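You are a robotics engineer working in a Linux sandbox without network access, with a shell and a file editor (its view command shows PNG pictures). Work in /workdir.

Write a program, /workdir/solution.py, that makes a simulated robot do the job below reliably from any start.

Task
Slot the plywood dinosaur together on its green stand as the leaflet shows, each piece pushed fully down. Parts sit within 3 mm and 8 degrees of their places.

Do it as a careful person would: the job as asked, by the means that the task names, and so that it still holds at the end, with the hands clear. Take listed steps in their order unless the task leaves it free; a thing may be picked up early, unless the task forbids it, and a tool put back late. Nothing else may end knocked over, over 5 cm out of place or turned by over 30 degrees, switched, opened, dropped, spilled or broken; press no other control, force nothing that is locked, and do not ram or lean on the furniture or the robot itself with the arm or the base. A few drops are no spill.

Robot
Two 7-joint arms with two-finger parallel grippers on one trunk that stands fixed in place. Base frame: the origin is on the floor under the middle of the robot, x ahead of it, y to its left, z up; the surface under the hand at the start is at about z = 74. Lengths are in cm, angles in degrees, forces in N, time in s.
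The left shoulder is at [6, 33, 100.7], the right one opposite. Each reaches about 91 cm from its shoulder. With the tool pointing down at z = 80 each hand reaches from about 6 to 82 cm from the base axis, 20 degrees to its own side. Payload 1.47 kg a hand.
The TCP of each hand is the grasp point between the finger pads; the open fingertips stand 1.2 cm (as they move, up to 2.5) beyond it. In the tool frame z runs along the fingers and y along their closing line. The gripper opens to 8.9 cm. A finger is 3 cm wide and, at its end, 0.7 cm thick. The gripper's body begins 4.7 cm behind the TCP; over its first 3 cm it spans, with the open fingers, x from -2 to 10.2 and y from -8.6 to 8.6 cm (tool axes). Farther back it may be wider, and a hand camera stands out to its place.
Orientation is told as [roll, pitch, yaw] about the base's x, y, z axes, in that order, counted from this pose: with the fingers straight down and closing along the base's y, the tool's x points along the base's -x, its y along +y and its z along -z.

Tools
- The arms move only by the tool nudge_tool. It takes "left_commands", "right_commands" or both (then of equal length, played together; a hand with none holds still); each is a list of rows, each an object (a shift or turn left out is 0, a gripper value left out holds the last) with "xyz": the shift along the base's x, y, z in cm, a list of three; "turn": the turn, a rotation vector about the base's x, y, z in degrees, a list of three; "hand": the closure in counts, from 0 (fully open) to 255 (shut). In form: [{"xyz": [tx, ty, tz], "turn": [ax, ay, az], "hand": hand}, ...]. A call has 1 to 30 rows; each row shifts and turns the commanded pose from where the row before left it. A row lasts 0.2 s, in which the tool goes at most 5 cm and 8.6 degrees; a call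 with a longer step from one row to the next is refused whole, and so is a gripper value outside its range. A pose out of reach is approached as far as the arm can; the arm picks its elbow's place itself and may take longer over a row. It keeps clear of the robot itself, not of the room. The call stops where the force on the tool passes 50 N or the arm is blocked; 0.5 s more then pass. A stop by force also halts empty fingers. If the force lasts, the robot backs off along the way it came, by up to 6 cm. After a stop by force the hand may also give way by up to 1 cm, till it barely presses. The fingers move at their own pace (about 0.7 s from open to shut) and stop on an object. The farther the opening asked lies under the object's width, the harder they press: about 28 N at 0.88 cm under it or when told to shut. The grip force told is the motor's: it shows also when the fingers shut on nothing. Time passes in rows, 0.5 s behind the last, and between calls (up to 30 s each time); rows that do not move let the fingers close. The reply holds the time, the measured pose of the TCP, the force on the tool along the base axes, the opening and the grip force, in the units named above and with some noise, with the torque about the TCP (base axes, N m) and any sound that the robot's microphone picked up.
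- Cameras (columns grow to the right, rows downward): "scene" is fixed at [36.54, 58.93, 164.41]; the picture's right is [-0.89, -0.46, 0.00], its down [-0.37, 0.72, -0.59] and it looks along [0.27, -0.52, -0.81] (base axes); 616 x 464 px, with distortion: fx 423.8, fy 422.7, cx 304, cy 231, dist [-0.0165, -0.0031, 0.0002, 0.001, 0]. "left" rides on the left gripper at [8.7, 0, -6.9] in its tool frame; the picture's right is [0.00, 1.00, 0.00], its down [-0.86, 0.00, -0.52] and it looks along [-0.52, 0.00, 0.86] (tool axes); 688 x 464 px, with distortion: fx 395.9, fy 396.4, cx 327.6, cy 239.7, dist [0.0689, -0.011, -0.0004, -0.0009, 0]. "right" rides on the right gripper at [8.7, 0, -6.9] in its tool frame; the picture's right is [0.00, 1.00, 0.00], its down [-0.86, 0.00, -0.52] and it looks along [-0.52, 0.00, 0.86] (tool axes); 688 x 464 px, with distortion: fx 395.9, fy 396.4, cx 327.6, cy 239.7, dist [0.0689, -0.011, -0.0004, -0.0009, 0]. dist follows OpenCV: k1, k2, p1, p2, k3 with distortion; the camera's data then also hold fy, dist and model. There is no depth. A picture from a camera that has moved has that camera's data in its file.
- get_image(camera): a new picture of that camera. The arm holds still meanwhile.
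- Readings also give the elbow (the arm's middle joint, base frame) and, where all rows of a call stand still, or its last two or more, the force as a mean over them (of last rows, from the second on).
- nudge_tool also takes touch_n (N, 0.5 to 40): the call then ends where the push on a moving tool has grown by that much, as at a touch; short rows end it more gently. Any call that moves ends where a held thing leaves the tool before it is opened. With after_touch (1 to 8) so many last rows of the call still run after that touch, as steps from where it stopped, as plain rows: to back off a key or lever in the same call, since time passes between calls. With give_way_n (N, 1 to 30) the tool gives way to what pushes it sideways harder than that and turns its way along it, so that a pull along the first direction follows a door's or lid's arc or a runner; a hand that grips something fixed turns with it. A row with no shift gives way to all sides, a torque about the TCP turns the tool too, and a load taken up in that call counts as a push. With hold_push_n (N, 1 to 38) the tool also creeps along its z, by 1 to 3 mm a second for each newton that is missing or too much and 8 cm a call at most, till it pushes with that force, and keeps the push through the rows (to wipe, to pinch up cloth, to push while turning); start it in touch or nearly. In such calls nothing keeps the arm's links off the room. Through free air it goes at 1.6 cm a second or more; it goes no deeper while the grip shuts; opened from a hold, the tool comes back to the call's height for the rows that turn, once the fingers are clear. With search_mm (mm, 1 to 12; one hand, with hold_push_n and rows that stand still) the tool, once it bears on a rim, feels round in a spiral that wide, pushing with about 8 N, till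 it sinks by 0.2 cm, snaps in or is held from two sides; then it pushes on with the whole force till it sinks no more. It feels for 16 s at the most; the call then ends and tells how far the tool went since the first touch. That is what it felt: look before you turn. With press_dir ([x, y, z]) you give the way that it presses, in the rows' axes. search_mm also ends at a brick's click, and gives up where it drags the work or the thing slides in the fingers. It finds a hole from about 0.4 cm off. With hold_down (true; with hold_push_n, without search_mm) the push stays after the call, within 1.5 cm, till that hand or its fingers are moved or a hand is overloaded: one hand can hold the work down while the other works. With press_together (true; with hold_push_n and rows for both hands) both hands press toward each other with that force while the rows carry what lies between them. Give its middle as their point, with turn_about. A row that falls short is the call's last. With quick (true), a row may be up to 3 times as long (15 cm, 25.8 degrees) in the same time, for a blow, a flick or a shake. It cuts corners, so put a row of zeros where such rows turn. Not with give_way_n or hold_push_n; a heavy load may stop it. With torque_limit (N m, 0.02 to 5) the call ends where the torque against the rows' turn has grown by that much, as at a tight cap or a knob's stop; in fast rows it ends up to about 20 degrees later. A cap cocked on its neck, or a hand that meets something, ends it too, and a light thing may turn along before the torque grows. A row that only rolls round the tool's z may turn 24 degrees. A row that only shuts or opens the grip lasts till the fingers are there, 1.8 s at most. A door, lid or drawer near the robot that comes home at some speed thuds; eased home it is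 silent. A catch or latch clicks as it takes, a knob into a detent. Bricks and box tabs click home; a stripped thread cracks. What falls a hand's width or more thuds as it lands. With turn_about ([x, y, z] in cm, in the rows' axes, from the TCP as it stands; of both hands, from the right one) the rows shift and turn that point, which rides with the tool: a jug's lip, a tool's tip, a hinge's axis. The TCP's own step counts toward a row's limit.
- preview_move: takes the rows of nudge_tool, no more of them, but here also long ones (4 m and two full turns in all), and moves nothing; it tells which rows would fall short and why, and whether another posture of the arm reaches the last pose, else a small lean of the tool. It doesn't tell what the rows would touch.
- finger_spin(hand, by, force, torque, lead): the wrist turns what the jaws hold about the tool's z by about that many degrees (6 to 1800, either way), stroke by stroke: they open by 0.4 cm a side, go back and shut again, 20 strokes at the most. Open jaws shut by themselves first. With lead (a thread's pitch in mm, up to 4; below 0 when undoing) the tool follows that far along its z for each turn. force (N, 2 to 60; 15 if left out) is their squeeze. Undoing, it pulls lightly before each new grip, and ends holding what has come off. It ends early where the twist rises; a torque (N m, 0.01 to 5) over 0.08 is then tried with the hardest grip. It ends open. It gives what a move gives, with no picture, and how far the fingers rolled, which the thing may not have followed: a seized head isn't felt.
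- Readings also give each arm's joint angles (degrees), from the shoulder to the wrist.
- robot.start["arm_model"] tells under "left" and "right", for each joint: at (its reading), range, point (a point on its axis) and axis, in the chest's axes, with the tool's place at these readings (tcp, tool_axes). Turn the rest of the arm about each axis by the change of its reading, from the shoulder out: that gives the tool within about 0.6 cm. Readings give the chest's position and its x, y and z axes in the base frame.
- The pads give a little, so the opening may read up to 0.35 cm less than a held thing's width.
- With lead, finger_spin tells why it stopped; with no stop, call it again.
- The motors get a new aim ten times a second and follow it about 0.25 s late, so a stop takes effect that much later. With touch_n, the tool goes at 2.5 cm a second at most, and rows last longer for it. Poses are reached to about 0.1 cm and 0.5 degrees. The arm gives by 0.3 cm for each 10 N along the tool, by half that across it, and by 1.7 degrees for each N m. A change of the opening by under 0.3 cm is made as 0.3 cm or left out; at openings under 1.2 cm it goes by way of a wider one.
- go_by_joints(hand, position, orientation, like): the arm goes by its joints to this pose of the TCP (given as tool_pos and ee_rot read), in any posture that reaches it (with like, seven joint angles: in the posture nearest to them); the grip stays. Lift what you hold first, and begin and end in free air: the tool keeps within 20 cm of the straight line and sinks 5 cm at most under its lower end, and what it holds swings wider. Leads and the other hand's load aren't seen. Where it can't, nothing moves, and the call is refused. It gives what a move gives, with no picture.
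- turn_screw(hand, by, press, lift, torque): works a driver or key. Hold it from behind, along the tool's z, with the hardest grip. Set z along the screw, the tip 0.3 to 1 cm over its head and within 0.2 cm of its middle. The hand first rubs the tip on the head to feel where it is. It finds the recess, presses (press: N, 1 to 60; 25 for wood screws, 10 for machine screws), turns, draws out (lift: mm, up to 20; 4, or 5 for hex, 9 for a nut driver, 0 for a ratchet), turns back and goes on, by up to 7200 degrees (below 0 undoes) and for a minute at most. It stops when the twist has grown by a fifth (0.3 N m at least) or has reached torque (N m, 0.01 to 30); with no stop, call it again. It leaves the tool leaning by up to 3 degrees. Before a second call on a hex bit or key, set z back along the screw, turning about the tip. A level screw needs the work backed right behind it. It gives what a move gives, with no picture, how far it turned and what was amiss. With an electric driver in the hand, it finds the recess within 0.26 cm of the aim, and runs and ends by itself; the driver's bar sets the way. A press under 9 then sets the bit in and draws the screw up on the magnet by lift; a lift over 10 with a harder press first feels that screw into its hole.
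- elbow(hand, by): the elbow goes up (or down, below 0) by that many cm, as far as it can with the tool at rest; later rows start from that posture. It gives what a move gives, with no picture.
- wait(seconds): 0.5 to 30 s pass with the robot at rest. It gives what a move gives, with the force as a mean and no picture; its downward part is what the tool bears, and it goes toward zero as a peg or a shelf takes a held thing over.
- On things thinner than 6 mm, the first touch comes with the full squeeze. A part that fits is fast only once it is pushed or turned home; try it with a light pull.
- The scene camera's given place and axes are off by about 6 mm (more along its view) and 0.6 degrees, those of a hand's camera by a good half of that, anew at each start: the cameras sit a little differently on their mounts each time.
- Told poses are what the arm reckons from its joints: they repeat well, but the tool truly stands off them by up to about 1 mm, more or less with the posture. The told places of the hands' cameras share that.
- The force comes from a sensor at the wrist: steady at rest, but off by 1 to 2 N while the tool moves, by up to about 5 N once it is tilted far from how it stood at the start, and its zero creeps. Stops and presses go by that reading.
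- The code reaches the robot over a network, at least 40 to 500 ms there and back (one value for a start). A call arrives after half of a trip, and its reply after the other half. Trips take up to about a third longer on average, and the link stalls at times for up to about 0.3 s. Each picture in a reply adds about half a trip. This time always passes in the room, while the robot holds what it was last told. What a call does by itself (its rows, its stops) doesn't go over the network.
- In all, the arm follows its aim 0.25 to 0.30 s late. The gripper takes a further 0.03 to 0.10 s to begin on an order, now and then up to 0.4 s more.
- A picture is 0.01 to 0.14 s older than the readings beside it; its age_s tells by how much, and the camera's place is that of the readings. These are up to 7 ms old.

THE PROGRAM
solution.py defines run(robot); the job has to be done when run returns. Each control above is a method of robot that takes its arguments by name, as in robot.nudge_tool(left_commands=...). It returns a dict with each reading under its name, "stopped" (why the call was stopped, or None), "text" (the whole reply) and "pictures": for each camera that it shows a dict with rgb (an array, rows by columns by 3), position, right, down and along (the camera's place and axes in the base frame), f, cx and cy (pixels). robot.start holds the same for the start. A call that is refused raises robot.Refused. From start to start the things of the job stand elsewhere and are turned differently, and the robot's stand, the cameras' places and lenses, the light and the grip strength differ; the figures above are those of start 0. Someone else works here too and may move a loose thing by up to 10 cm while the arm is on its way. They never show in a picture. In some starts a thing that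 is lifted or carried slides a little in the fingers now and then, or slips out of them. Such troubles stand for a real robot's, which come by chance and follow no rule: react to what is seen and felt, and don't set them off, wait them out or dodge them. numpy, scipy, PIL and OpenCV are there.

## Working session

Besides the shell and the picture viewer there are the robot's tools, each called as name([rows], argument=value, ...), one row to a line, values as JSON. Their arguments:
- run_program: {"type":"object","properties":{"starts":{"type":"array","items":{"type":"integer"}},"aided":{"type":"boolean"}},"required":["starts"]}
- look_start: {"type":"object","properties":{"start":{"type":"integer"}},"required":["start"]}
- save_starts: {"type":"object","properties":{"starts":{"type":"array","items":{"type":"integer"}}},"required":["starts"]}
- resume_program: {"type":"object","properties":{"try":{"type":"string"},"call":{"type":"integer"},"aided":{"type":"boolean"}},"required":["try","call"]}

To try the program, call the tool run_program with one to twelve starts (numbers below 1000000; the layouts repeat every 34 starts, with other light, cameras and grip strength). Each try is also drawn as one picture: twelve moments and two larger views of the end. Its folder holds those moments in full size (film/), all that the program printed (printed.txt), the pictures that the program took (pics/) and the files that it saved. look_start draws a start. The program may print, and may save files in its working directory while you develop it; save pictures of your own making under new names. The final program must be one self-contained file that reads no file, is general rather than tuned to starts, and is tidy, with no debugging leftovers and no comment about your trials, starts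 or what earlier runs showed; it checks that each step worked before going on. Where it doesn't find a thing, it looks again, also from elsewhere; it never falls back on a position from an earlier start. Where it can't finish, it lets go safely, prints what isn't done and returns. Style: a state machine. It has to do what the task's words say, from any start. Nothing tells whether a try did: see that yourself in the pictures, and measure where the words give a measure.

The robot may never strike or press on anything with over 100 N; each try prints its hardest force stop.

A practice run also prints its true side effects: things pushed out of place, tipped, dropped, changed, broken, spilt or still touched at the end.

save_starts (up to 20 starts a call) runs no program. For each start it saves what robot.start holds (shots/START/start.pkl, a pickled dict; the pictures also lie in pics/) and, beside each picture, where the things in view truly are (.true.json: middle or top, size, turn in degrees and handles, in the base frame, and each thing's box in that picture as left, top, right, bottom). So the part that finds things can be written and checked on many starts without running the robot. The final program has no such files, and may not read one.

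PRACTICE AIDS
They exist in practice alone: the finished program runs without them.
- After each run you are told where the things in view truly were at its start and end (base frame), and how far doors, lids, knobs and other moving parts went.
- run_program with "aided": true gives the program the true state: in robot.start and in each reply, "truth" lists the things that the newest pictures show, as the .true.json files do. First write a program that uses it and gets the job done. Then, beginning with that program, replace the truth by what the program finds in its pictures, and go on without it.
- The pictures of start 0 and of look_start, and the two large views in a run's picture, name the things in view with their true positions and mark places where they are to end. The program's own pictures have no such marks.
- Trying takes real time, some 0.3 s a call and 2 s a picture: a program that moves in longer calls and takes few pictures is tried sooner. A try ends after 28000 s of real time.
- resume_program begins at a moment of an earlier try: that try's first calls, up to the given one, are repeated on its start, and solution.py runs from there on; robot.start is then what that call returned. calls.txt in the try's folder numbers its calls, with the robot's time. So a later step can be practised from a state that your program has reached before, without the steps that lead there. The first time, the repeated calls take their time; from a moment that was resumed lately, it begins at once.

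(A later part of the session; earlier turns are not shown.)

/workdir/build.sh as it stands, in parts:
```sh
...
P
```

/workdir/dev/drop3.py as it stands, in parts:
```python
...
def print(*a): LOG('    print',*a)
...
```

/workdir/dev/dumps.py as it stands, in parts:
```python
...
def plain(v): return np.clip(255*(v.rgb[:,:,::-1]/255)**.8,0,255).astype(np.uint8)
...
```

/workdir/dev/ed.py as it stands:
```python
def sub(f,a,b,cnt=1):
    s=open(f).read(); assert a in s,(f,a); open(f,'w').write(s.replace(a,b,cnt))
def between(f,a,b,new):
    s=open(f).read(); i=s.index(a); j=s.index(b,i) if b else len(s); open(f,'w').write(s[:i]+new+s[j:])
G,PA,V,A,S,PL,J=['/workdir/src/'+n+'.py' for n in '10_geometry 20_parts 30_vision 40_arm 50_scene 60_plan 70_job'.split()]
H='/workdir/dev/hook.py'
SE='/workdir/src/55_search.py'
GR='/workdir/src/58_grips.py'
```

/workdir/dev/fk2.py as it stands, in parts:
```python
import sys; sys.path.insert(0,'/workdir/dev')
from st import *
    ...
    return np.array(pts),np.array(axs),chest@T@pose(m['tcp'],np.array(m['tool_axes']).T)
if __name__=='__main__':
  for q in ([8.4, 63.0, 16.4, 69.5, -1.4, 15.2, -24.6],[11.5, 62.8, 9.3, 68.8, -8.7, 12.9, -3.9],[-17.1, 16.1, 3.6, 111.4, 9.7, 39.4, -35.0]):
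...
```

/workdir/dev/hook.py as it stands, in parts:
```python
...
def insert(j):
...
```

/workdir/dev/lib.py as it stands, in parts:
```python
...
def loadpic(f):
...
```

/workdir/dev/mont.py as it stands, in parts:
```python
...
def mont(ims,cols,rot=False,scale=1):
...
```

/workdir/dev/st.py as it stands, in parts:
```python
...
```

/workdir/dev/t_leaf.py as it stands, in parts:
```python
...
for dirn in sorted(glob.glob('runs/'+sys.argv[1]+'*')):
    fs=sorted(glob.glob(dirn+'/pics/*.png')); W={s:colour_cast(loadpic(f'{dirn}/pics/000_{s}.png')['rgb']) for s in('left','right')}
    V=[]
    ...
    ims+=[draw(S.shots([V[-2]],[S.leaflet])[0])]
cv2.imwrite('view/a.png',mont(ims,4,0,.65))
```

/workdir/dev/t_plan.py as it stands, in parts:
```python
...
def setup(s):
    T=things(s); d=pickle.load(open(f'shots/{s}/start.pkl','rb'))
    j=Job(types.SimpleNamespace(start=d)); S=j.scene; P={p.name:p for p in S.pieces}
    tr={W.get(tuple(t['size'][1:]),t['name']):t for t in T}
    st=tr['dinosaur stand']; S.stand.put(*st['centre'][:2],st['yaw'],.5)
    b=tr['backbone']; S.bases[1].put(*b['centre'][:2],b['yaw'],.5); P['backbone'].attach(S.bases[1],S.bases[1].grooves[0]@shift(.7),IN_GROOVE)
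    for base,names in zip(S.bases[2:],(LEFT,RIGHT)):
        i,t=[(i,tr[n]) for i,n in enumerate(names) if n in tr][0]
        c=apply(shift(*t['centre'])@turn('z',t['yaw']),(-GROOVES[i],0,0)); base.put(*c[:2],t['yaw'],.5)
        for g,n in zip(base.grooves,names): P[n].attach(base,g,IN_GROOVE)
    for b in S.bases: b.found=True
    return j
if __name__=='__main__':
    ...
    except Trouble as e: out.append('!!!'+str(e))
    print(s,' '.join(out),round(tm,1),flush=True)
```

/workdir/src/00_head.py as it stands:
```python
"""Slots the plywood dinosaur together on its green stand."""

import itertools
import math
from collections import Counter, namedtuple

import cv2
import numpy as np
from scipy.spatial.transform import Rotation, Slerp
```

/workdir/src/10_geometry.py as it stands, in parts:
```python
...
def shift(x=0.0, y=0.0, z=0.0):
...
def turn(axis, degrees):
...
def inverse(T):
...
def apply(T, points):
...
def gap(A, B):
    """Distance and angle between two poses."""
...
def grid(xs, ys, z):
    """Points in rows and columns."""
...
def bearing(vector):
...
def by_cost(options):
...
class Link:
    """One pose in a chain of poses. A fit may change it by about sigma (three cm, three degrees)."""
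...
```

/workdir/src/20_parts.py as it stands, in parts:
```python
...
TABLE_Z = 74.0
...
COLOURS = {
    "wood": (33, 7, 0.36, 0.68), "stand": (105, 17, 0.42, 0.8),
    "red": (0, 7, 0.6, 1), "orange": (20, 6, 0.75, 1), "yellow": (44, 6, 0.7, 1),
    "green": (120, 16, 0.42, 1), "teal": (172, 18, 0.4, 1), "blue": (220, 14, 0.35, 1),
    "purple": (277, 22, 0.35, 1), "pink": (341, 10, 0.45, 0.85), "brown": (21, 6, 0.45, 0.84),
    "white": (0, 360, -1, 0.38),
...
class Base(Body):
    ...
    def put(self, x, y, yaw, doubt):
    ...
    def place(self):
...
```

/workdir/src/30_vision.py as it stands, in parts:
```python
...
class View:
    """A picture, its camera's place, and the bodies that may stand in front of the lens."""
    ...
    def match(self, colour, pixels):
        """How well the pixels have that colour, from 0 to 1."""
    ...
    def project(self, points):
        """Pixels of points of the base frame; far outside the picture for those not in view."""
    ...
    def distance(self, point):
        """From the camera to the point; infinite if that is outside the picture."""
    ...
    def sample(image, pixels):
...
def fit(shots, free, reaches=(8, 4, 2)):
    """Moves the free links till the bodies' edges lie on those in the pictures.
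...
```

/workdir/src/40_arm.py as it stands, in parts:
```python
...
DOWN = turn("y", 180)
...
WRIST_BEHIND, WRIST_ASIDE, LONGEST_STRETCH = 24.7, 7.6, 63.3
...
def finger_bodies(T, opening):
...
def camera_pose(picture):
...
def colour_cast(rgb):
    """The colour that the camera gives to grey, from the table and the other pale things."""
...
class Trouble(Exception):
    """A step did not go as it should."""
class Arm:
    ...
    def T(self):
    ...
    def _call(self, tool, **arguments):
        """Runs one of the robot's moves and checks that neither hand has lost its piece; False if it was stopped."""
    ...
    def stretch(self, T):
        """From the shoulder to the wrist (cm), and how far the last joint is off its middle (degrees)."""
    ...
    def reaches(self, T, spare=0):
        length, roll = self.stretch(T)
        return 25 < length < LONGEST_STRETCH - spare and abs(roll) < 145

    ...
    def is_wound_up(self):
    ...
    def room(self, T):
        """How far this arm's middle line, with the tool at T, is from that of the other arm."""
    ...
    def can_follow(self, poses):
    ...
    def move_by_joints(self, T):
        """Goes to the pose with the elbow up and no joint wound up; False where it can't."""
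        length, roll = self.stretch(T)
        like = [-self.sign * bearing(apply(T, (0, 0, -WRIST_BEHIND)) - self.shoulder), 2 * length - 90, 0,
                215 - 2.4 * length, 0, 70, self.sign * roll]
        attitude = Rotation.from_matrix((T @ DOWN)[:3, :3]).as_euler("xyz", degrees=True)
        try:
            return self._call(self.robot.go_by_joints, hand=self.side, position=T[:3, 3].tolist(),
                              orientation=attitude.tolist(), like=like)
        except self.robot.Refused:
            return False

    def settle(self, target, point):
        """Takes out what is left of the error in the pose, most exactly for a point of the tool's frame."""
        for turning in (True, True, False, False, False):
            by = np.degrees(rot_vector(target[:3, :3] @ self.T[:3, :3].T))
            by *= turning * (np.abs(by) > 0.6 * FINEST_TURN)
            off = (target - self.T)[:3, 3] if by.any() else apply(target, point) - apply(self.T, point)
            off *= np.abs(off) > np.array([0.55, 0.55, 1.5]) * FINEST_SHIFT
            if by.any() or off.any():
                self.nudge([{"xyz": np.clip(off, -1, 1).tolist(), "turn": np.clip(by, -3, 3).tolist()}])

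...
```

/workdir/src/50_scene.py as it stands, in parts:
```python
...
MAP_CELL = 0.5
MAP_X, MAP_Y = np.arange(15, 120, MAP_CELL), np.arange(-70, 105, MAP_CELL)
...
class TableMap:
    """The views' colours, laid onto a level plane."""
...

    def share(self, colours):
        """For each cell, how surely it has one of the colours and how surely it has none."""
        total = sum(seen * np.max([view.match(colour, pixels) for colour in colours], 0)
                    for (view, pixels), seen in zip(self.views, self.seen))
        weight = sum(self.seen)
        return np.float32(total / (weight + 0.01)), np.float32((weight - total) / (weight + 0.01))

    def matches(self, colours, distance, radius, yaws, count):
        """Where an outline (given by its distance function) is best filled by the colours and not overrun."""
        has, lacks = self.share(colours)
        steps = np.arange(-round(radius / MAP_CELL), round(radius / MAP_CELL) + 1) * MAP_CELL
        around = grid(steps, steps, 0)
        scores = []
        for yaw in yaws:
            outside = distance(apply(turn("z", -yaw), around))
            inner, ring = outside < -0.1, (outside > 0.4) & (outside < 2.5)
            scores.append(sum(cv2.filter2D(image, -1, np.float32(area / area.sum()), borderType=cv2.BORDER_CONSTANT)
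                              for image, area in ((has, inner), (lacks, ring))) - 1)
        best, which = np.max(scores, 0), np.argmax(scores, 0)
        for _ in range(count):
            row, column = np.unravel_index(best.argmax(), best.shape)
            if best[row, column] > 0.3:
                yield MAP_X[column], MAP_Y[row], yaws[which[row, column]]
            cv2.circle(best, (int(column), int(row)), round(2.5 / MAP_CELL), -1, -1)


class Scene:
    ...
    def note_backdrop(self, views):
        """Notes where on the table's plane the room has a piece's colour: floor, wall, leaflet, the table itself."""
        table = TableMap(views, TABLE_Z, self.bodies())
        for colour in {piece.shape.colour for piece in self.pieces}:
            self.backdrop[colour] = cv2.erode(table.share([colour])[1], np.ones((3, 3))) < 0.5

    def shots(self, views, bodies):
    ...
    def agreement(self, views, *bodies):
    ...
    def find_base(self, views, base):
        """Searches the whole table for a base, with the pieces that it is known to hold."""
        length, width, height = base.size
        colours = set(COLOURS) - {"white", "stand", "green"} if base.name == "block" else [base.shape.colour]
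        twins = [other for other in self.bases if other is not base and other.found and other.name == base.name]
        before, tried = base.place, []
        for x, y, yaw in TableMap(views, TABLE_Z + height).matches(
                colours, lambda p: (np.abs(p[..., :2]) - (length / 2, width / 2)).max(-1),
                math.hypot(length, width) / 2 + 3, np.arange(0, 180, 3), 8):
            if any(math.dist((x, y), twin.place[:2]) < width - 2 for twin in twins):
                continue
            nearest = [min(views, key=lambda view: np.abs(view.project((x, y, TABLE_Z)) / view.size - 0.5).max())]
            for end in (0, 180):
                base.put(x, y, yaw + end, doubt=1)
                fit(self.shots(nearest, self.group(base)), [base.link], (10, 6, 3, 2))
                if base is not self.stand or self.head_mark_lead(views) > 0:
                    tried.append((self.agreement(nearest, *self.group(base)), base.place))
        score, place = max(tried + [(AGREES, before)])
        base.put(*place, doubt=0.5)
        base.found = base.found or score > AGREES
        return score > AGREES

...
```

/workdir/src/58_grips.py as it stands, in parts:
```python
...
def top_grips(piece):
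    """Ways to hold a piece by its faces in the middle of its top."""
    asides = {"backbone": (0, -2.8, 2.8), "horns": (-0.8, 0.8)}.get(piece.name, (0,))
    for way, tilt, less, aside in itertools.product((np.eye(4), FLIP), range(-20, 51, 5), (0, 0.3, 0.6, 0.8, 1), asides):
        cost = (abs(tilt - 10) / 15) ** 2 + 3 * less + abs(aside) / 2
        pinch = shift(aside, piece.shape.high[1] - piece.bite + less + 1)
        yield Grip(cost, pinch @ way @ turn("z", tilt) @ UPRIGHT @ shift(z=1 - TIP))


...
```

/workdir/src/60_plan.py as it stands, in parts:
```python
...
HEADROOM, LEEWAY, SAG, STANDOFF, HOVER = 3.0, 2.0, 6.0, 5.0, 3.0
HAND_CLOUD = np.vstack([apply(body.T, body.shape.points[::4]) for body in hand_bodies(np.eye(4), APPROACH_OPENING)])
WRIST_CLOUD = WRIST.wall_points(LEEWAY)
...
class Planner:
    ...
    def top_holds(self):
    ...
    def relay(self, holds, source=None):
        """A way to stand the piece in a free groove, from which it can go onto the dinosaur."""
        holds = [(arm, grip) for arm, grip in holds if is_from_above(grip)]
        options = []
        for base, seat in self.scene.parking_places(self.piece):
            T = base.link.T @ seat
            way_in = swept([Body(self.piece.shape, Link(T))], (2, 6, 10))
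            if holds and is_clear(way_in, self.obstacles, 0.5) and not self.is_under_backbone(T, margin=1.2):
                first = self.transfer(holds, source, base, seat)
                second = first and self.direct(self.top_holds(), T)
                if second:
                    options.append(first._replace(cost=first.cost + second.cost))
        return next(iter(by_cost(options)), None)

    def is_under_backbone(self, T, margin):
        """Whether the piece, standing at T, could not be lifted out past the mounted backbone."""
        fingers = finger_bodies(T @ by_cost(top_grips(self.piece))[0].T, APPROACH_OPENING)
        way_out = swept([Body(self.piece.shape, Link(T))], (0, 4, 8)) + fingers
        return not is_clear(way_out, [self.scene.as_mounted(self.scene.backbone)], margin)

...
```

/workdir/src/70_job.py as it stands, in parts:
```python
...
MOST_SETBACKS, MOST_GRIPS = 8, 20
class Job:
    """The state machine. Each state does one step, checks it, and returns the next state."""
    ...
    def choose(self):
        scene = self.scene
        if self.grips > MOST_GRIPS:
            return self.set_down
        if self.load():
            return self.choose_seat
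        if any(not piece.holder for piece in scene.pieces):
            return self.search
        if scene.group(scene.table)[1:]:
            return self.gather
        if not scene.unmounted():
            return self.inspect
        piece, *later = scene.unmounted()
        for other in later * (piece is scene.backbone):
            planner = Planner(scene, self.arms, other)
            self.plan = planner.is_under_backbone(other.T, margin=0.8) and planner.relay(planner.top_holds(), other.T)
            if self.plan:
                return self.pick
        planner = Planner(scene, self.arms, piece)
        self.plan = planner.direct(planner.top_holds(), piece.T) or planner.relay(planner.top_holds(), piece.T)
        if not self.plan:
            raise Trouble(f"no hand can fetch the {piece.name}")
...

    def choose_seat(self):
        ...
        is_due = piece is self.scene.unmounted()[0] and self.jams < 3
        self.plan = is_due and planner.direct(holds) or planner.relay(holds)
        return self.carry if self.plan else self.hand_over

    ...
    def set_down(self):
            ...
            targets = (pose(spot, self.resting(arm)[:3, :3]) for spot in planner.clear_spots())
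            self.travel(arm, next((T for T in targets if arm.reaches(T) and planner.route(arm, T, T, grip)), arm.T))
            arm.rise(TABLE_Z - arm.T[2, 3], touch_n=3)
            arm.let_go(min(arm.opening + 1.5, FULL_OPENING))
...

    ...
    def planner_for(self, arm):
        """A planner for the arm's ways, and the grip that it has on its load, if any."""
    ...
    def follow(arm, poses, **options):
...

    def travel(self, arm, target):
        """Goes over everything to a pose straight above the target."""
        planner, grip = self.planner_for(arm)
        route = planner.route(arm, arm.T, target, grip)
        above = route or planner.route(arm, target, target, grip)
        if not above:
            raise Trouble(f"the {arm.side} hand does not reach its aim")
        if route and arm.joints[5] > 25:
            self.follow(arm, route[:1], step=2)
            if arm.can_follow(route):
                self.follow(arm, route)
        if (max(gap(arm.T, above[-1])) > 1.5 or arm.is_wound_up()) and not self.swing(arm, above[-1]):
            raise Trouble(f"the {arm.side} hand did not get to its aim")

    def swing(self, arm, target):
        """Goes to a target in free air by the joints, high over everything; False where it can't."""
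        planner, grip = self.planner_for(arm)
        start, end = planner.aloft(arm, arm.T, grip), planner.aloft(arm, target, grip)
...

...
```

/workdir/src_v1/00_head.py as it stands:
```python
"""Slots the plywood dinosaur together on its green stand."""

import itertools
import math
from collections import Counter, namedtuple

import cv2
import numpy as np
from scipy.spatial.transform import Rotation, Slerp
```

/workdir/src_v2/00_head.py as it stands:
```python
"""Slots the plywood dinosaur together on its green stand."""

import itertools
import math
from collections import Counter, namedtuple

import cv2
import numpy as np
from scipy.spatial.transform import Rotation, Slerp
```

```bash
cd /workdir && export OMP_NUM_THREADS=1 OPENBLAS_NUM_THREADS=1 && python3 - <<'P'
exec(open('dev/ed.py').read())
sub(GR,""".get(piece.name, (0,))""",""".get(piece.name, (0, -0.7, 0.7))""")
sub(GR,"+ 3 * less + abs(aside) / 2","+ 3 * less + 1.5 * bool(aside)")
sub(A,"""        length, roll = self.stretch(T)
        return (max(0, length - 56) / 6) ** 2 + (roll / 120) ** 2""","""        length, roll = max(self.stretch(T), self.stretch(shift(z=6) @ T))
        return (max(0, length - 56) / 6) ** 2 + max(0, length - 61.5) ** 2 + (roll / 120) ** 2""")
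sub(A,'''        """Goes to the pose with the elbow up and no joint wound up; False where it can't."""''','''        """Goes to the pose, with the elbow up and no joint wound up if there is a way; False where there is none."""''')
between(A,"""        like = [-self.sign * bearing""","""    def settle""",'''        easy = np.array([-self.sign * bearing(apply(T, (0, 0, -WRIST_BEHIND)) - self.shoulder), 2 * length - 90, 0,
                         215 - 2.4 * length, 0, 70, self.sign * roll])
        attitude = Rotation.from_matrix((T @ DOWN)[:3, :3]).as_euler("xyz", degrees=True)
        for like in np.linspace(easy, self.joints, 3):
            with contextlib.suppress(self.robot.Refused):
                return self._call(self.robot.go_by_joints, hand=self.side, position=T[:3, 3].tolist(),
                                  orientation=attitude.tolist(), like=like.tolist())
        return False

''')
sub('src/00_head.py',"import itertools","import contextlib\nimport itertools")
between(J,"""    def travel(self""","""    def swing""",'''    def travel(self, arm, target):
        """Goes over everything to a pose straight above the target: by a straight way where the joints allow it."""
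        planner, grip = self.planner_for(arm)
        route = planner.route(arm, arm.T, target, grip)
        above = route or planner.route(arm, target, target, grip)
        if not above:
            raise Trouble(f"the {arm.side} hand does not reach its aim")
        if route and arm.joints[5] > 25:
            self.follow(arm, route[:1], step=2)
            if arm.can_follow(route):
                self.follow(arm, route)
        if (max(gap(arm.T, above[-1])) > 1.5 or arm.is_wound_up()) and not self.swing(arm, above[-1]):
            self.follow(arm, planner.route(arm, arm.T, target, grip) or [arm.T])
            if math.dist(arm.T[:2, 3], target[:2, 3]) > 1.5 or gap(arm.T, target)[1] > 3:
                raise Trouble(f"the {arm.side} hand did not get to its aim")

''')
sub(J,"self.plan = planner.direct(planner.top_holds(), piece.T) or planner.relay(planner.top_holds(), piece.T)","self.plan = planner.easiest(planner.top_holds(), piece.T)")
sub(J,"self.plan = is_due and planner.direct(holds) or planner.relay(holds)","self.plan = planner.easiest(holds) if is_due else planner.relay(holds)")
sub(PL,"""    def is_under_backbone""",'''    def easiest(self, holds, source=None):
        """The direct way, unless a relay is much easier on the arms."""
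        direct = self.direct(holds, source)
        relay = None if direct and direct.cost < 2 * RELAY_COST else self.relay(holds, source)
        return next(iter(by_cost(filter(None, (direct, relay)))), None)

    def is_under_backbone''')
sub(PL,"first.cost + second.cost","first.cost + second.cost + RELAY_COST")
sub(PL,"HAND_CLOUD =","RELAY_COST = 2.5\nHAND_CLOUD =")
sub('dev/t_plan.py',"    for b in S.bases: b.found=True\n","""    for b in S.bases: b.found=True; b.put(*(np.array(b.place)+np.random.normal(size=3)*float(os.environ.get('JIT',0))),.5)
    l=tr.get('dinosaur leaflet')
    if l: S.leaflet.put(*l['centre'][:2],l['yaw']%180,.5); S.leaflet.found=True
""")
sub('dev/t_plan.py',"print(s,' '.join(out)","print(s,'L'*j.scene.leaflet.found,' '.join(o for o in out if not o.endswith(('l10','r10','l15','l0','r15')))")
P
python3 dev/t_plan.py; JIT=.3 python3 dev/t_plan.py 22 22 22 22 22 24 24 24
```

```text
0  yel:r20 fri:r25 0.1
1  red:l10>BL yel:l20 blu:l20 0.2
2  yel:r20 fri:l25 0.1
3  ora:l20 yel:l20 pur:l20 blu:l25 hor:l20 fri:l20 0.1
4  red:l10>BL gre:l10>BL yel:l20 blu:l20 0.2
5  hin:r30 gre:l30 yel:r15>BA pin:r25 blu:r25 fri:r15>BA 1.7
6  gre:r20 yel:r20 fri:l35 0.1
7  hin:l35 gre:l20 yel:r15>BA pin:l25 blu:r15>BA fri:r15>BA 1.7
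8   0.1
9  hin:r25 gre:l30 yel:r15>BA pin:r20 blu:r25 fri:r15>BA 1.6
10  hin:r25 gre:l30 yel:r15>BA pin:r20 blu:r25 fri:l35 1.2
11  yel:l30 fri:l25 0.1
12  hin:l30 bac:l30 gre:l20 yel:r15>BA pin:r20 pur:l20 blu:r25 fri:l35 2.6
13 L red:l10>BL 0.2
14  hin:r25 red:l10>BL gre:r15>BA yel:r15>BA pin:r20 blu:r20 fri:r15>BA 1.5
15  hin:r30 gre:l30 yel:r15>BA pin:r25 pur:l20 blu:r30 fri:r15>BA 1.4
16  yel:l20 0.1
17   0.2
18  hin:r20 red:l10>BL yel:r10>BA fri:r10>BL 1.7
19  red:l10>BL gre:r25 yel:r30 fri:r10>BA 1.3
20  gre:l10>BL yel:l30 blu:r25 2.3
21  hin:l20 yel:r10>BA pin:r20 pur:l20 blu:r25 fri:l25 2.0
22  fro:l25 hin:r30 ora:l25 red:l40 gre:l30 yel:r35 pin:r15>BA blu:r10>BA hor:l10>BA hor:r40 fri:r40 2.0
23  yel:r10>BL fri:l20 1.3
24  fro:l20 hin:r20 ora:l20 red:l10>BA red:r20 gre:l20 yel:r25 pin:l20 blu:r25 hor:l10>BA hor:r20 fri:r20 1.5
25  red:l10>BL bac:l25 yel:l30 blu:r20 0.4
26  hin:r20 yel:r10>BA fri:l35 1.8
27  hin:l40 yel:r15>BA pin:l20 pur:l20 blu:r15>BL fri:r10>BL 2.3
28   0.2
29  gre:l10>BL yel:l20 pur:l20 blu:l25 0.4
30  yel:l20 blu:l20 0.1
31  hin:l20 yel:l25 blu:r10>BA fri:l20 2.0
32  hin:r40 gre:l30 yel:r15>BA pin:r20 pur:l20 blu:r15>BA fri:r15>BA 1.6
33  gre:r10>BL gre:r25 yel:r30 pur:l20 fri:r10>BA 1.6
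22  fro:l25 hin:r30 ora:l25 red:l40 gre:l30 yel:r35 pin:r15>BA blu:r10>BA hor:l10>BA hor:r40 fri:r40 2.0
22  fro:l25 hin:r30 ora:l25 red:l45 gre:l30 yel:r35 pin:r15>BA blu:r10>BA hor:l10>BA hor:r40 fri:r40 2.1
22  fro:l25 hin:r30 ora:l25 red:l45 gre:l30 yel:r35 pin:r15>BA blu:r10>BA hor:l10>BA hor:r40 fri:r40 2.2
22  fro:l20 hin:r30 ora:l20 red:l40 gre:l30 yel:r35 pin:r15>BA blu:r10>BA hor:l10>BA hor:r40 fri:r40 2.1
22  fro:l25 hin:r30 ora:l25 red:l45 gre:l30 yel:r35 pin:r15>BA blu:r10>BA hor:l10>BA hor:r40 fri:r40 2.0
24  fro:l20 hin:r20 ora:l20 red:l10>BA red:r20 gre:l20 yel:r25 pin:l20 blu:r25 hor:l10>BA hor:r20 fri:r25 1.8
24  fro:l20 hin:r25 ora:l20 red:l30 gre:l20 yel:r25 pin:l20 blu:r25 hor:l10>BA hor:r20 fri:r25 1.8
24  fro:l20 hin:r20 ora:l20 red:l10>BA red:r20 gre:l20 yel:r25 pin:l20 blu:r25 hor:l10>BA hor:r20 fri:r20 1.8
```

```bash
cd /workdir && export OMP_NUM_THREADS=1 OPENBLAS_NUM_THREADS=1 && cat > dev/t_base.py <<'P'
from st import *
def survey_views(dirn,n=6):
    fs=sorted(glob.glob(dirn+'/pics/*.png')); W={s:colour_cast(loadpic(f'{dirn}/pics/000_{s}.png')['rgb']) for s in('left','right')}
    V=[]; j=Job(types.SimpleNamespace(start=st))
    for f in [f for f in fs if '/000_' not in f and len(os.path.basename(f).split('_')[0])==3][:n]:
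        p=loadpic(f); C=camera_pose(p)
        V.append(View(p,(Link(C,(.06,)*6),Link(np.eye(4))),W[f.split('_')[-1][:-4]],finger_bodies(C@inverse(j.arms[0].mount),8.9)))
    return j,V,W
if __name__=='__main__':
    j,V,W=survey_views('runs/'+sys.argv[1]); print(W); S=j.scene
    for b in S.bases: print(b.name,S.find_base(V,b),np.array(b.place))
    has,lacks=TableMap(V,TABLE_Z+2.2).share(set(COLOURS) - {"white", "stand", "green"})
    m=cv2.resize(np.uint8(np.repeat(has.T[::-1,::-1,None],3,2)*255),tuple(V[0].size))
    cv2.imwrite('view/a.png',mont([plain(V[5]),plain(V[0]),m,cv2.imread('runs/'+sys.argv[1]+'/pics/000_left.png')],2,0,.8))
P
python3 dev/t_base.py 023_start355
```

```text
{'left': array([1.025, 0.986, 0.988]), 'right': array([1.027, 0.988, 0.985])}
stand True [ 68.936  20.159 -77.49 ]
batten True [ 50.892  25.729 -81.705]
block True [ 72.584 -14.52  -61.299]
block False [0. 0. 0.]
```

View /workdir/view/a.png

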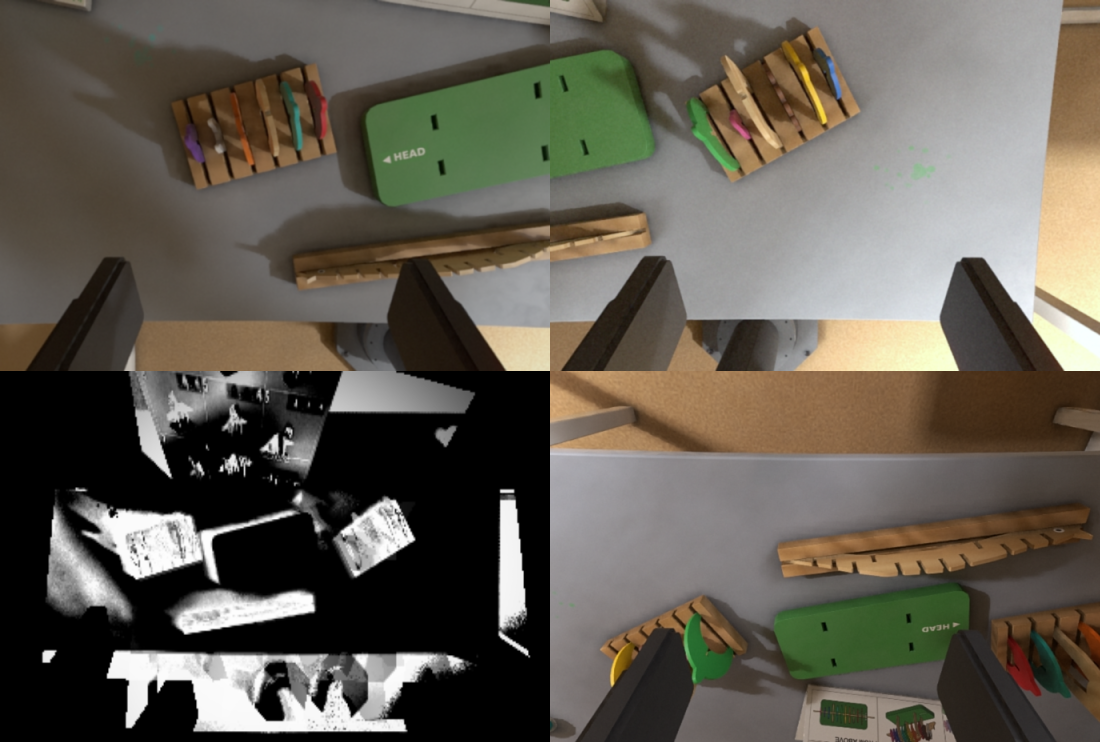

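```bash
cd /workdir && export OMP_NUM_THREADS=1 OPENBLAS_NUM_THREADS=1 && cat > /tmp/a.py <<'P'
import sys; sys.path.insert(0,'/workdir/dev')
from t_base import *
j,V,W=survey_views('runs/023_start355'); S=j.scene; base=S.bases[2]; length,width,height=base.size
for x,y,yaw in TableMap(V,TABLE_Z+height).matches(set(COLOURS) - {"white", "stand", "green"}, lambda p: (np.abs(p[..., :2]) - (length / 2, width / 2)).max(-1), math.hypot(length, width) / 2 + 3, np.arange(0, 180, 3), 12):
    n=[min(V, key=lambda view: np.abs(view.project((x, y, TABLE_Z)) / view.size - 0.5).max())]
    base.put(x,y,yaw,1); fit(S.shots(n,[base]),[base.link],(10,6,3,2)); print(x,y,yaw,np.array(base.place),round(S.agreement(n,base),2))
base.put(69.8,53.2,105,1); n=[V[5]]; fit(S.shots(n,[base]),[base.link],(10,6,3,2)); print(np.array(base.place),round(S.agreement(n,base),2))
v=V[5]; hsv=cv2.cvtColor(v.rgb,cv2.COLOR_RGB2HSV)
for p in((70,68,74),(66,62,76.2),(60,75,74),(68,38,74)): print(v.sample(hsv,v.project(np.array([[p]]))))
P
python3 /tmp/a.py; ls -d runs/0{18,19,20,21,22,23}* | wc -l; df -h /workdir | tail -1
```

```text
72.5 -14.0 120 [ 72.584 -14.52  118.694] 0.79
51.5 37.5 90 [52.034 37.602 85.272] 0.09
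28.5 28.0 177 [ 28.335  28.36  179.53 ] 0.23
74.0 -16.5 120 [ 73.945 -16.969 118.728] 0.35
52.0 35.0 90 [53.468 35.781 98.267] 0.19
52.0 40.0 90 [52.728 39.605 97.901] 0.09
70.0 61.5 33 [69.833 61.52  35.876] 0.1
51.5 32.5 90 [51.169 32.476 82.914] 0.06
75.0 -13.5 105 [ 74.711 -13.396 110.066] 0.27
71.5 -11.5 123 [ 70.893 -11.406 118.72 ] 0.55
72.0 59.5 3 [72.196 58.855 -6.832] 0.12
29.0 30.5 0 [28.358 31.013 -0.334] 0.22
[ 69.888  52.946 105.045] 0.81
[[[31.496  0.367 51.496]]]
[[[283.256   0.505  81.695]]]
[[[33.649  0.352 59.314]]]
[[[33.138  0.426 38.932]]]
22
/dev/vda        252G  4.5G   77G   6% /
```

```bash
cd /workdir && export OMP_NUM_THREADS=1 OPENBLAS_NUM_THREADS=1 && python3 - <<'P'
exec(open('dev/ed.py').read())
between(S,"    def share(self, colours):","        best, which = np.max",'''    def mean(self, measure):
        """For each cell, the mean over the views of measure(view, pixels); zero where no view shows it."""
        total = sum(seen * measure(view, pixels) for (view, pixels), seen in zip(self.views, self.seen))
        return np.float32(total / (sum(self.seen) + 0.01))

    def matches(self, colours, distance, radius, yaws, count):
        """Where an outline (given by its distance function) is best filled by the colours and not overrun.
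        Pale colours count less, as shadows take on the tint of the room."""
        def strength(view, pixels):
            rgb = view.sample(view.rgb, pixels) + 1
            saturation = 1 - rgb.min(-1) / rgb.max(-1)
            return np.max([view.match(colour, pixels) for colour in colours], 0) * np.clip((saturation - 0.28) / 0.27, 0, 1)

        has, lacks = self.mean(strength), self.mean(lambda *where: 1 - strength(*where))
        steps = np.arange(-round(radius / MAP_CELL), round(radius / MAP_CELL) + 1) * MAP_CELL
        around = grid(steps, steps, 0)
        scores = []
        for yaw in yaws:
            outside = distance(apply(turn("z", -yaw), around))
            inner, ring = outside < -0.1, (outside > 0.4) & (outside < 2.5)
            scores.append(sum(cv2.filter2D(image, -1, np.float32(area / area.sum()), borderType=cv2.BORDER_CONSTANT)
                              for image, area in ((has, inner), (lacks, ring))) - 1)
''')
sub(S,"""            if best[row, column] > 0.3:
                yield MAP_X[column], MAP_Y[row], yaws[which[row, column]]
            cv2.circle(best, (int(column), int(row)), round(2.5 / MAP_CELL), -1, -1)""","""            yield MAP_X[column], MAP_Y[row], yaws[which[row, column]]
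            cv2.circle(best, (int(column), int(row)), round(2.5 / MAP_CELL), -1, -1)
            best -= 0.1 * (np.hypot(MAP_X - MAP_X[column], (MAP_Y - MAP_Y[row])[:, None]) < 10)""")
sub(S,"""            self.backdrop[colour] = cv2.erode(table.share([colour])[1], np.ones((3, 3))) < 0.5""","""            lacks = table.mean(lambda view, pixels: 1 - view.match(colour, pixels))
            self.backdrop[colour] = cv2.erode(lacks, np.ones((3, 3))) < 0.5""")
sub(S,"np.arange(0, 180, 3), 8):","np.arange(0, 180, 3), 12):")
P
cat > /tmp/a.py <<'P'
import sys; sys.path.insert(0,'/workdir/dev')
from t_base import *
for dirn in sorted(glob.glob('runs/02[23]*')+glob.glob('runs/01[4-8]*')+glob.glob('runs/021*')):
  j,V,W=survey_views(dirn,6 if dirn>'runs/022' else 5); S=j.scene; out=[]
  for base in S.bases:
    ok=S.find_base(V,base); length,width,height=base.size
    cols=set(COLOURS) - {"white", "stand", "green"} if base.name=='block' else [base.shape.colour]
    c=list(TableMap(V,TABLE_Z+height).matches(cols, lambda p: (np.abs(p[..., :2]) - (length / 2, width / 2)).max(-1), math.hypot(length, width) / 2 + 3, np.arange(0, 180, 3), 12))
    d=[math.dist(q[:2],base.place[:2]) for q in c]; i=int(np.argmin(d))
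    n=[min(V, key=lambda view: np.abs(view.project((*base.place[:2], TABLE_Z)) / view.size - 0.5).max())]
    out.append(f'{i}:{d[i]:.1f}/{S.agreement(n,base):.2f}' if ok else 'FAIL')
  print(dirn[5:],*out,flush=True)
P
timeout 570 python3 /tmp/a.py
```

```text
014_start4 0:0.5/0.94 0:2.1/0.80 0:0.4/0.68 1:1.1/0.54
015_start22 0:0.2/0.98 0:0.3/0.83 0:0.3/0.87 1:0.3/0.86
015_start32 0:0.0/0.98 0:0.9/0.98 0:0.1/0.89 1:0.3/0.85
015_start4 0:0.2/0.77 0:0.8/0.85 1:0.6/0.77 0:1.0/0.63
015_start7 0:0.3/0.98 0:0.6/0.98 0:0.2/0.94 1:0.2/0.76
016_start2 0:0.4/0.98 0:0.7/0.80 0:0.4/0.93 1:0.3/0.87
016_start22 0:0.2/0.98 0:0.3/0.84 0:0.3/0.86 1:0.3/0.85
016_start3 0:0.1/0.95 0:0.7/0.90 1:0.2/0.83 0:0.0/0.58
016_start5 0:0.5/0.98 0:0.7/0.94 0:0.7/0.94 1:0.1/0.83
016_start6 0:0.1/0.98 0:0.5/0.89 0:0.2/0.87 1:0.3/0.81
016_start7 0:0.2/0.98 0:0.5/0.98 0:0.2/0.94 1:0.2/0.75
016_start8 0:0.2/0.98 0:0.9/0.94 1:0.6/0.90 0:0.3/0.79
016_start9 0:0.3/0.98 0:0.2/0.88 0:0.3/0.91 1:0.4/0.80
017_start22 0:0.2/0.98 0:0.3/0.82 0:0.3/0.88 1:0.3/0.84
017_start5 0:0.5/0.98 0:1.0/0.90 0:0.7/0.94 1:0.1/0.83
017_start6 0:0.1/0.98 0:0.5/0.89 0:0.4/0.88 1:0.3/0.82
017_start7 0:0.3/0.98 0:0.6/0.98 0:0.2/0.94 1:0.2/0.74
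017_start8 0:0.3/0.98 0:0.9/0.93 1:0.6/0.90 0:0.3/0.79
017_start9 0:0.4/0.98 0:0.2/0.88 0:0.3/0.93 1:0.2/0.81
018_start1 0:0.5/0.80 0:0.4/0.97 1:0.4/0.80 0:0.2/0.73
018_start13 0:0.2/0.97 0:0.5/0.86 2:1.0/0.77 0:0.5/0.66
021_start13 0:0.2/0.97 0:0.4/0.84 0:0.5/0.67 FAIL
021_start15 0:0.2/0.98 0:0.7/0.92 0:0.7/0.78 FAIL
021_start24 0:0.4/0.98 0:0.9/0.78 1:0.3/0.90 0:0.2/0.76
021_start27 0:0.2/0.95 0:0.4/0.95 0:0.1/0.72 FAIL
022_start22 0:0.3/0.97 0:0.3/0.83 1:0.3/0.85 0:0.3/0.85
022_start27 0:0.1/0.98 4:1.0/0.73 0:0.2/0.87 1:0.1/0.72
022_start33 0:0.4/0.98 0:0.7/0.87 1:0.3/0.88 0:0.3/0.75
022_start4 0:0.3/0.80 0:0.8/0.84 1:0.5/0.82 0:0.5/0.65
023_start344 0:0.2/0.98 0:0.3/0.96 1:0.5/0.85 0:0.2/0.72
023_start349 0:0.2/0.98 0:0.5/0.88 0:0.2/0.84 1:0.4/0.82
023_start350 0:0.2/0.98 0:0.5/0.98 0:0.1/0.96 1:0.5/0.78
023_start352 0:0.2/0.98 0:0.5/0.91 0:0.3/0.89 1:0.2/0.88
023_start355 0:0.2/0.98 0:0.8/0.97 1:0.6/0.81 0:0.5/0.78
023_start362 0:0.2/0.91 0:0.6/0.87 1:0.2/0.88 0:0.2/0.83
023_start364 0:0.5/0.98 0:0.4/0.87 1:0.2/0.90 0:0.5/0.78
023_start372 0:0.6/0.93 0:0.5/0.98 0:0.1/0.92 1:0.2/0.85
```

```bash
cd /workdir && python3 - <<'P'
exec(open('dev/ed.py').read())
sub(J,"""            self.travel(arm, next((T for T in targets if arm.reaches(T) and planner.route(arm, T, T, grip)), arm.T))
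""","""            if self.setbacks <= MOST_SETBACKS + 1:
                self.travel(arm, next((T for T in targets if arm.reaches(T) and planner.route(arm, T, T, grip)), arm.T))
""")
P
./build.sh dev/hook.py
```

```text
smoke ok
```

run_program(starts=[362,349,355,372,350,354], aided=true)

```text
start 362: the program ran to its end; ended at 867 s after 511 calls; force stops 0; side effects: none; picture: runs/024_start362/film.png
truly, at the start (base frame, cm): dinosaur stand middle [70.1, 15.5, 75.3], turned 132.0 degrees; dinosaur backbone middle [46.1, 7.6, 78.8], turned -92.0 degrees; front legs piece middle [63.1, 44.9, 82.1], turned -104.0 degrees; hind legs piece middle [71.9, -13.8, 82.2], turned -99.0 degrees; dinosaur rib middle [61.4, 38.1, 79.6], turned -104.0 degrees; dinosaur rib middle [64.0, 48.3, 80.3], turned -104.0 degrees; dinosaur rib middle [70.8, -20.7, 80.7], turned -99.0 degrees; dinosaur rib middle [73.0, -6.9, 80.5], turned -99.0 degrees; dinosaur rib middle [62.3, 41.5, 80.0], turned -104.0 degrees; dinosaur rib middle [70.3, -24.2, 79.1], turned -99.0 degrees; dinosaur rib middle [65.7, 55.1, 78.6], turned -104.0 degrees; dinosaur rib middle [72.4, -10.4, 78.1], turned -99.0 degrees; neck frill middle [71.3, -17.3, 79.0], turned -99.0 degrees; horns piece middle [64.8, 51.7, 78.8], turned -104.0 degrees; grooved batten middle [46.1, 7.5, 75.1], turned -92.0 degrees
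truly, at the end (base frame, cm): dinosaur stand middle [70.1, 15.5, 75.3], turned 132.0 degrees; dinosaur backbone middle [70.3, 15.4, 87.2], turned 132.0 degrees; front legs piece middle [74.6, 10.7, 82.1], turned -48.0 degrees; hind legs piece middle [65.2, 21.0, 82.2], turned -48.0 degrees; dinosaur rib middle [76.5, 8.6, 86.9], turned -48.0 degrees; dinosaur rib middle [72.7, 12.7, 87.7], turned -48.0 degrees; dinosaur rib middle [70.8, 14.8, 87.8], turned -48.0 degrees; dinosaur rib middle [68.9, 16.9, 87.8], turned -48.0 degrees; dinosaur rib middle [67.1, 19.0, 88.1], turned -48.0 degrees; dinosaur rib middle [63.3, 23.1, 87.1], turned 132.0 degrees; dinosaur rib middle [61.4, 25.2, 86.1], turned -48.0 degrees; dinosaur rib middle [59.5, 27.3, 85.2], turned 132.0 degrees; neck frill middle [78.4, 6.5, 88.6], turned -48.0 degrees; horns piece middle [80.2, 4.4, 88.0], turned 132.0 degrees; slotted parts block middle [63.6, 46.6, 75.1], turned -104.0 degrees
All pieces are mounted.

start 349: the program ran to its end; ended at 830 s after 483 calls; force stops 0; side effects: none; picture: runs/024_start349/film.png
truly, at the start (base frame, cm): dinosaur stand middle [67.2, 19.9, 75.3], turned -84.0 degrees; dinosaur backbone middle [51.9, 29.2, 78.8], turned -90.0 degrees; front legs piece middle [69.0, 53.0, 82.1], turned -98.0 degrees; hind legs piece middle [72.7, -11.7, 82.2], turned -85.0 degrees; dinosaur rib middle [68.1, 46.1, 79.6], turned -98.0 degrees; dinosaur rib middle [69.5, 56.5, 80.3], turned -98.0 degrees; dinosaur rib middle [73.3, -18.7, 80.7], turned -85.0 degrees; dinosaur rib middle [72.2, -4.7, 80.5], turned -85.0 degrees; dinosaur rib middle [68.6, 49.5, 80.0], turned -98.0 degrees; dinosaur rib middle [73.6, -22.1, 79.1],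 turned -85.0 degrees; dinosaur rib middle [70.4, 63.4, 78.6], turned -98.0 degrees; dinosaur rib middle [72.4, -8.2, 78.1], turned -85.0 degrees; neck frill middle [73.0, -15.2, 79.0], turned -85.0 degrees; horns piece middle [69.9, 59.9, 78.8], turned -98.0 degrees; grooved batten middle [51.9, 29.0, 75.1], turned -90.0 degrees
truly, at the end (base frame, cm): dinosaur stand middle [67.2, 19.9, 75.3], turned -84.0 degrees; dinosaur backbone middle [67.2, 20.1, 87.2], turned -84.0 degrees; front legs piece middle [66.5, 26.5, 82.1], turned -84.0 degrees; hind legs piece middle [67.9, 12.6, 82.2], turned -84.0 degrees; dinosaur rib middle [66.2, 29.3, 86.9], turned -84.0 degrees; dinosaur rib middle [66.8, 23.7, 87.7], turned -84.0 degrees; dinosaur rib middle [67.1, 20.9, 87.8], turned 96.0 degrees; dinosaur rib middle [67.4, 18.1, 87.8], turned -84.0 degrees; dinosaur rib middle [67.7, 15.4, 88.1], turned -84.0 degrees; dinosaur rib middle [68.2, 9.8, 87.1], turned -84.0 degrees; dinosaur rib middle [68.5, 7.0, 86.1], turned -84.0 degrees; dinosaur rib middle [68.8, 4.2, 85.2], turned -84.0 degrees; neck frill middle [65.9, 32.1, 88.6], turned 96.0 degrees; horns piece middle [65.7, 34.9, 88.0], turned -84.0 degrees; slotted parts block middle [69.3, 54.7, 75.1], turned -98.0 degrees; grooved batten middle [51.9, 29.0, 75.1], turned -90.0 degrees
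All pieces are mounted.

start 355: the program ran to its end; ended at 915 s after 490 calls; force stops 0; side effects: none; picture: runs/024_start355/film.png
truly, at the start (base frame, cm): dinosaur stand middle [68.9, 20.4, 75.3], turned -77.0 degrees; dinosaur backbone middle [50.8, 26.2, 78.8], turned -81.0 degrees; front legs piece middle [70.3, 51.5, 82.1], turned -75.0 degrees; hind legs piece middle [71.4, -12.8, 82.2], turned -61.0 degrees; dinosaur rib middle [72.1, 44.7, 79.6], turned -75.0 degrees; dinosaur rib middle [69.4, 54.9, 80.3], turned -75.0 degrees; dinosaur rib middle [74.8, -19.0, 80.7], turned -61.0 degrees; dinosaur rib middle [68.0, -6.7, 80.5], turned -61.0 degrees; dinosaur rib middle [71.2, 48.1, 80.0], turned -75.0 degrees; dinosaur rib middle [76.5, -22.0, 79.1], turned -61.0 degrees; dinosaur rib middle [67.5, 61.6, 78.6], turned -75.0 degrees; dinosaur rib middle [69.7, -9.8, 78.1], turned -61.0 degrees; neck frill middle [73.1, -15.9, 79.0], turned -61.0 degrees; horns piece middle [68.4, 58.2, 78.8], turned -75.0 degrees; grooved batten middle [50.8, 26.0, 75.1], turned -81.0 degrees
truly, at the end (base frame, cm): dinosaur stand middle [68.9, 20.4, 75.3], turned -77.0 degrees; dinosaur backbone middle [68.8, 20.5, 87.2], turned -78.0 degrees; front legs piece middle [67.4, 26.8, 82.1], turned -77.0 degrees; hind legs piece middle [70.5, 13.2, 82.2], turned -77.0 degrees; dinosaur rib middle [66.8, 29.6, 86.9], turned -77.0 degrees; dinosaur rib middle [68.1, 24.1, 87.7], turned -77.0 degrees; dinosaur rib middle [68.7, 21.4, 87.8], turned 103.0 degrees; dinosaur rib middle [69.3, 18.6, 87.8], turned -77.0 degrees; dinosaur rib middle [69.9, 15.9, 88.1], turned -77.0 degrees; dinosaur rib middle [71.1, 10.4, 87.1], turned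 -78.0 degrees; dinosaur rib middle [71.7, 7.7, 86.1], turned -77.0 degrees; dinosaur rib middle [72.3, 4.9, 85.2], turned -77.0 degrees; neck frill middle [66.3, 32.3, 88.6], turned 103.0 degrees; horns piece middle [65.6, 35.0, 88.0], turned -77.0 degrees; slotted parts block middle [69.8, 53.2, 75.1], turned -75.0 degrees
All pieces are mounted.

start 372: the program ran to its end; ended at 899 s after 521 calls; force stops 0; side effects: none; picture: runs/024_start372/film.png
truly, at the start (base frame, cm): dinosaur stand middle [70.7, 19.6, 75.3], turned -104.0 degrees; dinosaur backbone middle [47.7, 17.1, 78.8], turned -100.0 degrees; front legs piece middle [69.7, 50.6, 82.1], turned -111.0 degrees; hind legs piece middle [72.5, -11.8, 82.2], turned -76.0 degrees; dinosaur rib middle [67.2, 44.1, 79.6], turned -111.0 degrees; dinosaur rib middle [70.9, 53.9, 80.3], turned -111.0 degrees; dinosaur rib middle [74.3, -18.6, 80.7], turned -76.0 degrees; dinosaur rib middle [70.8, -5.0, 80.5], turned -76.0 degrees; dinosaur rib middle [68.4, 47.4, 80.0], turned -111.0 degrees; dinosaur rib middle [75.1, -22.0, 79.1], turned -76.0 degrees; dinosaur rib middle [73.4, 60.5, 78.6], turned -111.0 degrees; dinosaur rib middle [71.7, -8.4, 78.1], turned -76.0 degrees; neck frill middle [73.4, -15.2, 79.0], turned -76.0 degrees; horns piece middle [72.1, 57.2, 78.8], turned -111.0 degrees; grooved batten middle [47.7, 17.0, 75.1], turned -100.0 degrees
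truly, at the end (base frame, cm): dinosaur stand middle [70.7, 19.6, 75.3], turned -104.0 degrees; dinosaur backbone middle [70.8, 19.8, 87.2], turned -104.0 degrees; front legs piece middle [72.4, 26.0, 82.1], turned -104.0 degrees; hind legs piece middle [68.9, 12.5, 82.2], turned -104.0 degrees; dinosaur rib middle [73.1, 28.8, 86.9], turned -104.0 degrees; dinosaur rib middle [71.7, 23.3, 87.7], turned -104.0 degrees; dinosaur rib middle [71.0, 20.6, 87.8], turned 76.0 degrees; dinosaur rib middle [70.3, 17.9, 87.8], turned -104.0 degrees; dinosaur rib middle [69.6, 15.2, 88.1], turned -104.0 degrees; dinosaur rib middle [68.2, 9.8, 87.1], turned 75.0 degrees; dinosaur rib middle [67.5, 7.1, 86.1], turned -104.0 degrees; dinosaur rib middle [66.9, 4.3, 85.2], turned -104.0 degrees; neck frill middle [73.8, 31.5, 88.6], turned 76.0 degrees; horns piece middle [74.5, 34.2, 88.0], turned -104.0 degrees; slotted parts block middle [70.3, 52.3, 75.1], turned -111.0 degrees
All pieces are mounted.

start 350: the program ran to its end; ended at 756 s after 463 calls; force stops 0; side effects: none; picture: runs/024_start350/film.png
truly, at the start (base frame, cm): dinosaur stand middle [66.7, 19.1, 75.3], turned -86.0 degrees; dinosaur backbone middle [48.4, 14.6, 78.8], turned -104.0 degrees; front legs piece middle [65.5, 53.3, 82.1], turned -64.0 degrees; hind legs piece middle [73.7, -10.9, 82.2], turned -100.0 degrees; dinosaur rib middle [68.5, 47.0, 79.6], turned -64.0 degrees; dinosaur rib middle [63.9, 56.4, 80.3], turned -64.0 degrees; dinosaur rib middle [72.5, -17.8, 80.7], turned -100.0 degrees; dinosaur rib middle [74.8, -4.0, 80.5], turned -100.0 degrees; dinosaur rib middle [67.0, 50.2, 80.0], turned -64.0 degrees; dinosaur rib middle [71.9, -21.2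, 79.1], turned -100.0 degrees; dinosaur rib middle [60.8, 62.7, 78.6], turned -64.0 degrees; dinosaur rib middle [74.3, -7.4, 78.1], turned -100.0 degrees; neck frill middle [73.1, -14.3, 79.0], turned -100.0 degrees; horns piece middle [62.3, 59.6, 78.8], turned -64.0 degrees; grooved batten middle [48.3, 14.5, 75.1], turned -104.0 degrees; slotted parts block middle [73.4, -12.6, 75.1], turned -100.0 degrees
truly, at the end (base frame, cm): dinosaur stand middle [66.7, 19.1, 75.3], turned -86.0 degrees; dinosaur backbone middle [66.7, 19.3, 87.2], turned -86.0 degrees; front legs piece middle [66.3, 25.7, 82.1], turned -86.0 degrees; hind legs piece middle [67.3, 11.7, 82.2], turned -86.0 degrees; dinosaur rib middle [66.1, 28.5, 86.9], turned -86.0 degrees; dinosaur rib middle [66.5, 22.9, 87.7], turned -86.0 degrees; dinosaur rib middle [66.7, 20.1, 87.8], turned 94.0 degrees; dinosaur rib middle [66.9, 17.4, 87.8], turned -86.0 degrees; dinosaur rib middle [67.1, 14.6, 88.1], turned -86.0 degrees; dinosaur rib middle [67.5, 9.0, 87.1], turned -86.0 degrees; dinosaur rib middle [67.7, 6.2, 86.1], turned -86.0 degrees; dinosaur rib middle [67.9, 3.4, 85.2], turned -86.0 degrees; neck frill middle [65.9, 31.3, 88.6], turned -86.0 degrees; horns piece middle [65.7, 34.1, 88.0], turned -86.0 degrees; slotted parts block middle [64.7, 54.9, 75.1], turned -64.0 degrees
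All pieces are mounted.

start 354: the program ran to its end; ended at 1001 s after 590 calls; force stops 0; side effects: none; picture: runs/024_start354/film.png
truly, at the start (base frame, cm): dinosaur stand middle [68.5, 15.6, 75.3], turned -89.0 degrees; dinosaur backbone middle [50.4, 14.1, 78.8], turned -73.0 degrees; front legs piece middle [70.8, 47.7, 82.1], turned -88.0 degrees; hind legs piece middle [74.6, -17.7, 82.2], turned -81.0 degrees; dinosaur rib middle [71.1, 40.7, 79.6], turned -88.0 degrees; dinosaur rib middle [70.7, 51.2, 80.3], turned -88.0 degrees; dinosaur rib middle [75.7, -24.6, 80.7], turned -81.0 degrees; dinosaur rib middle [73.5, -10.8, 80.5], turned -81.0 degrees; dinosaur rib middle [70.9, 44.2, 80.0], turned -88.0 degrees; dinosaur rib middle [76.2, -28.1, 79.1], turned -81.0 degrees; dinosaur rib middle [70.4, 58.2, 78.6], turned -88.0 degrees; dinosaur rib middle [74.1, -14.3, 78.1], turned -81.0 degrees; neck frill middle [75.1, -21.2, 79.0], turned -81.0 degrees; horns piece middle [70.5, 54.7, 78.8], turned -88.0 degrees; grooved batten middle [50.4, 13.9, 75.1], turned -73.0 degrees
truly, at the end (base frame, cm): dinosaur stand middle [68.5, 15.6, 75.3], turned -89.0 degrees; dinosaur backbone middle [68.5, 15.7, 87.2], turned -89.0 degrees; front legs piece middle [68.4, 22.1, 82.1], turned -89.0 degrees; hind legs piece middle [68.7, 8.2, 82.2], turned -89.0 degrees; dinosaur rib middle [68.4, 24.9, 86.9], turned -89.0 degrees; dinosaur rib middle [68.5, 19.3, 87.7], turned -89.0 degrees; dinosaur rib middle [68.5, 16.5, 87.8], turned 92.0 degrees; dinosaur rib middle [68.6, 13.7, 87.8], turned 91.0 degrees; dinosaur rib middle [68.6, 10.9, 88.1], turned -89.0 degrees; dinosaur rib middle [68.8, 5.4, 87.1], turned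 -89.0 degrees; dinosaur rib middle [68.8, 2.5, 86.1], turned -89.0 degrees; dinosaur rib middle [68.9, -0.3, 85.2], turned -89.0 degrees; neck frill middle [68.3, 27.8, 88.6], turned 91.0 degrees; horns piece middle [68.2, 30.5, 88.0], turned -89.0 degrees; slotted parts block middle [70.7, 49.4, 75.1], turned -88.0 degrees
All pieces are mounted.
```

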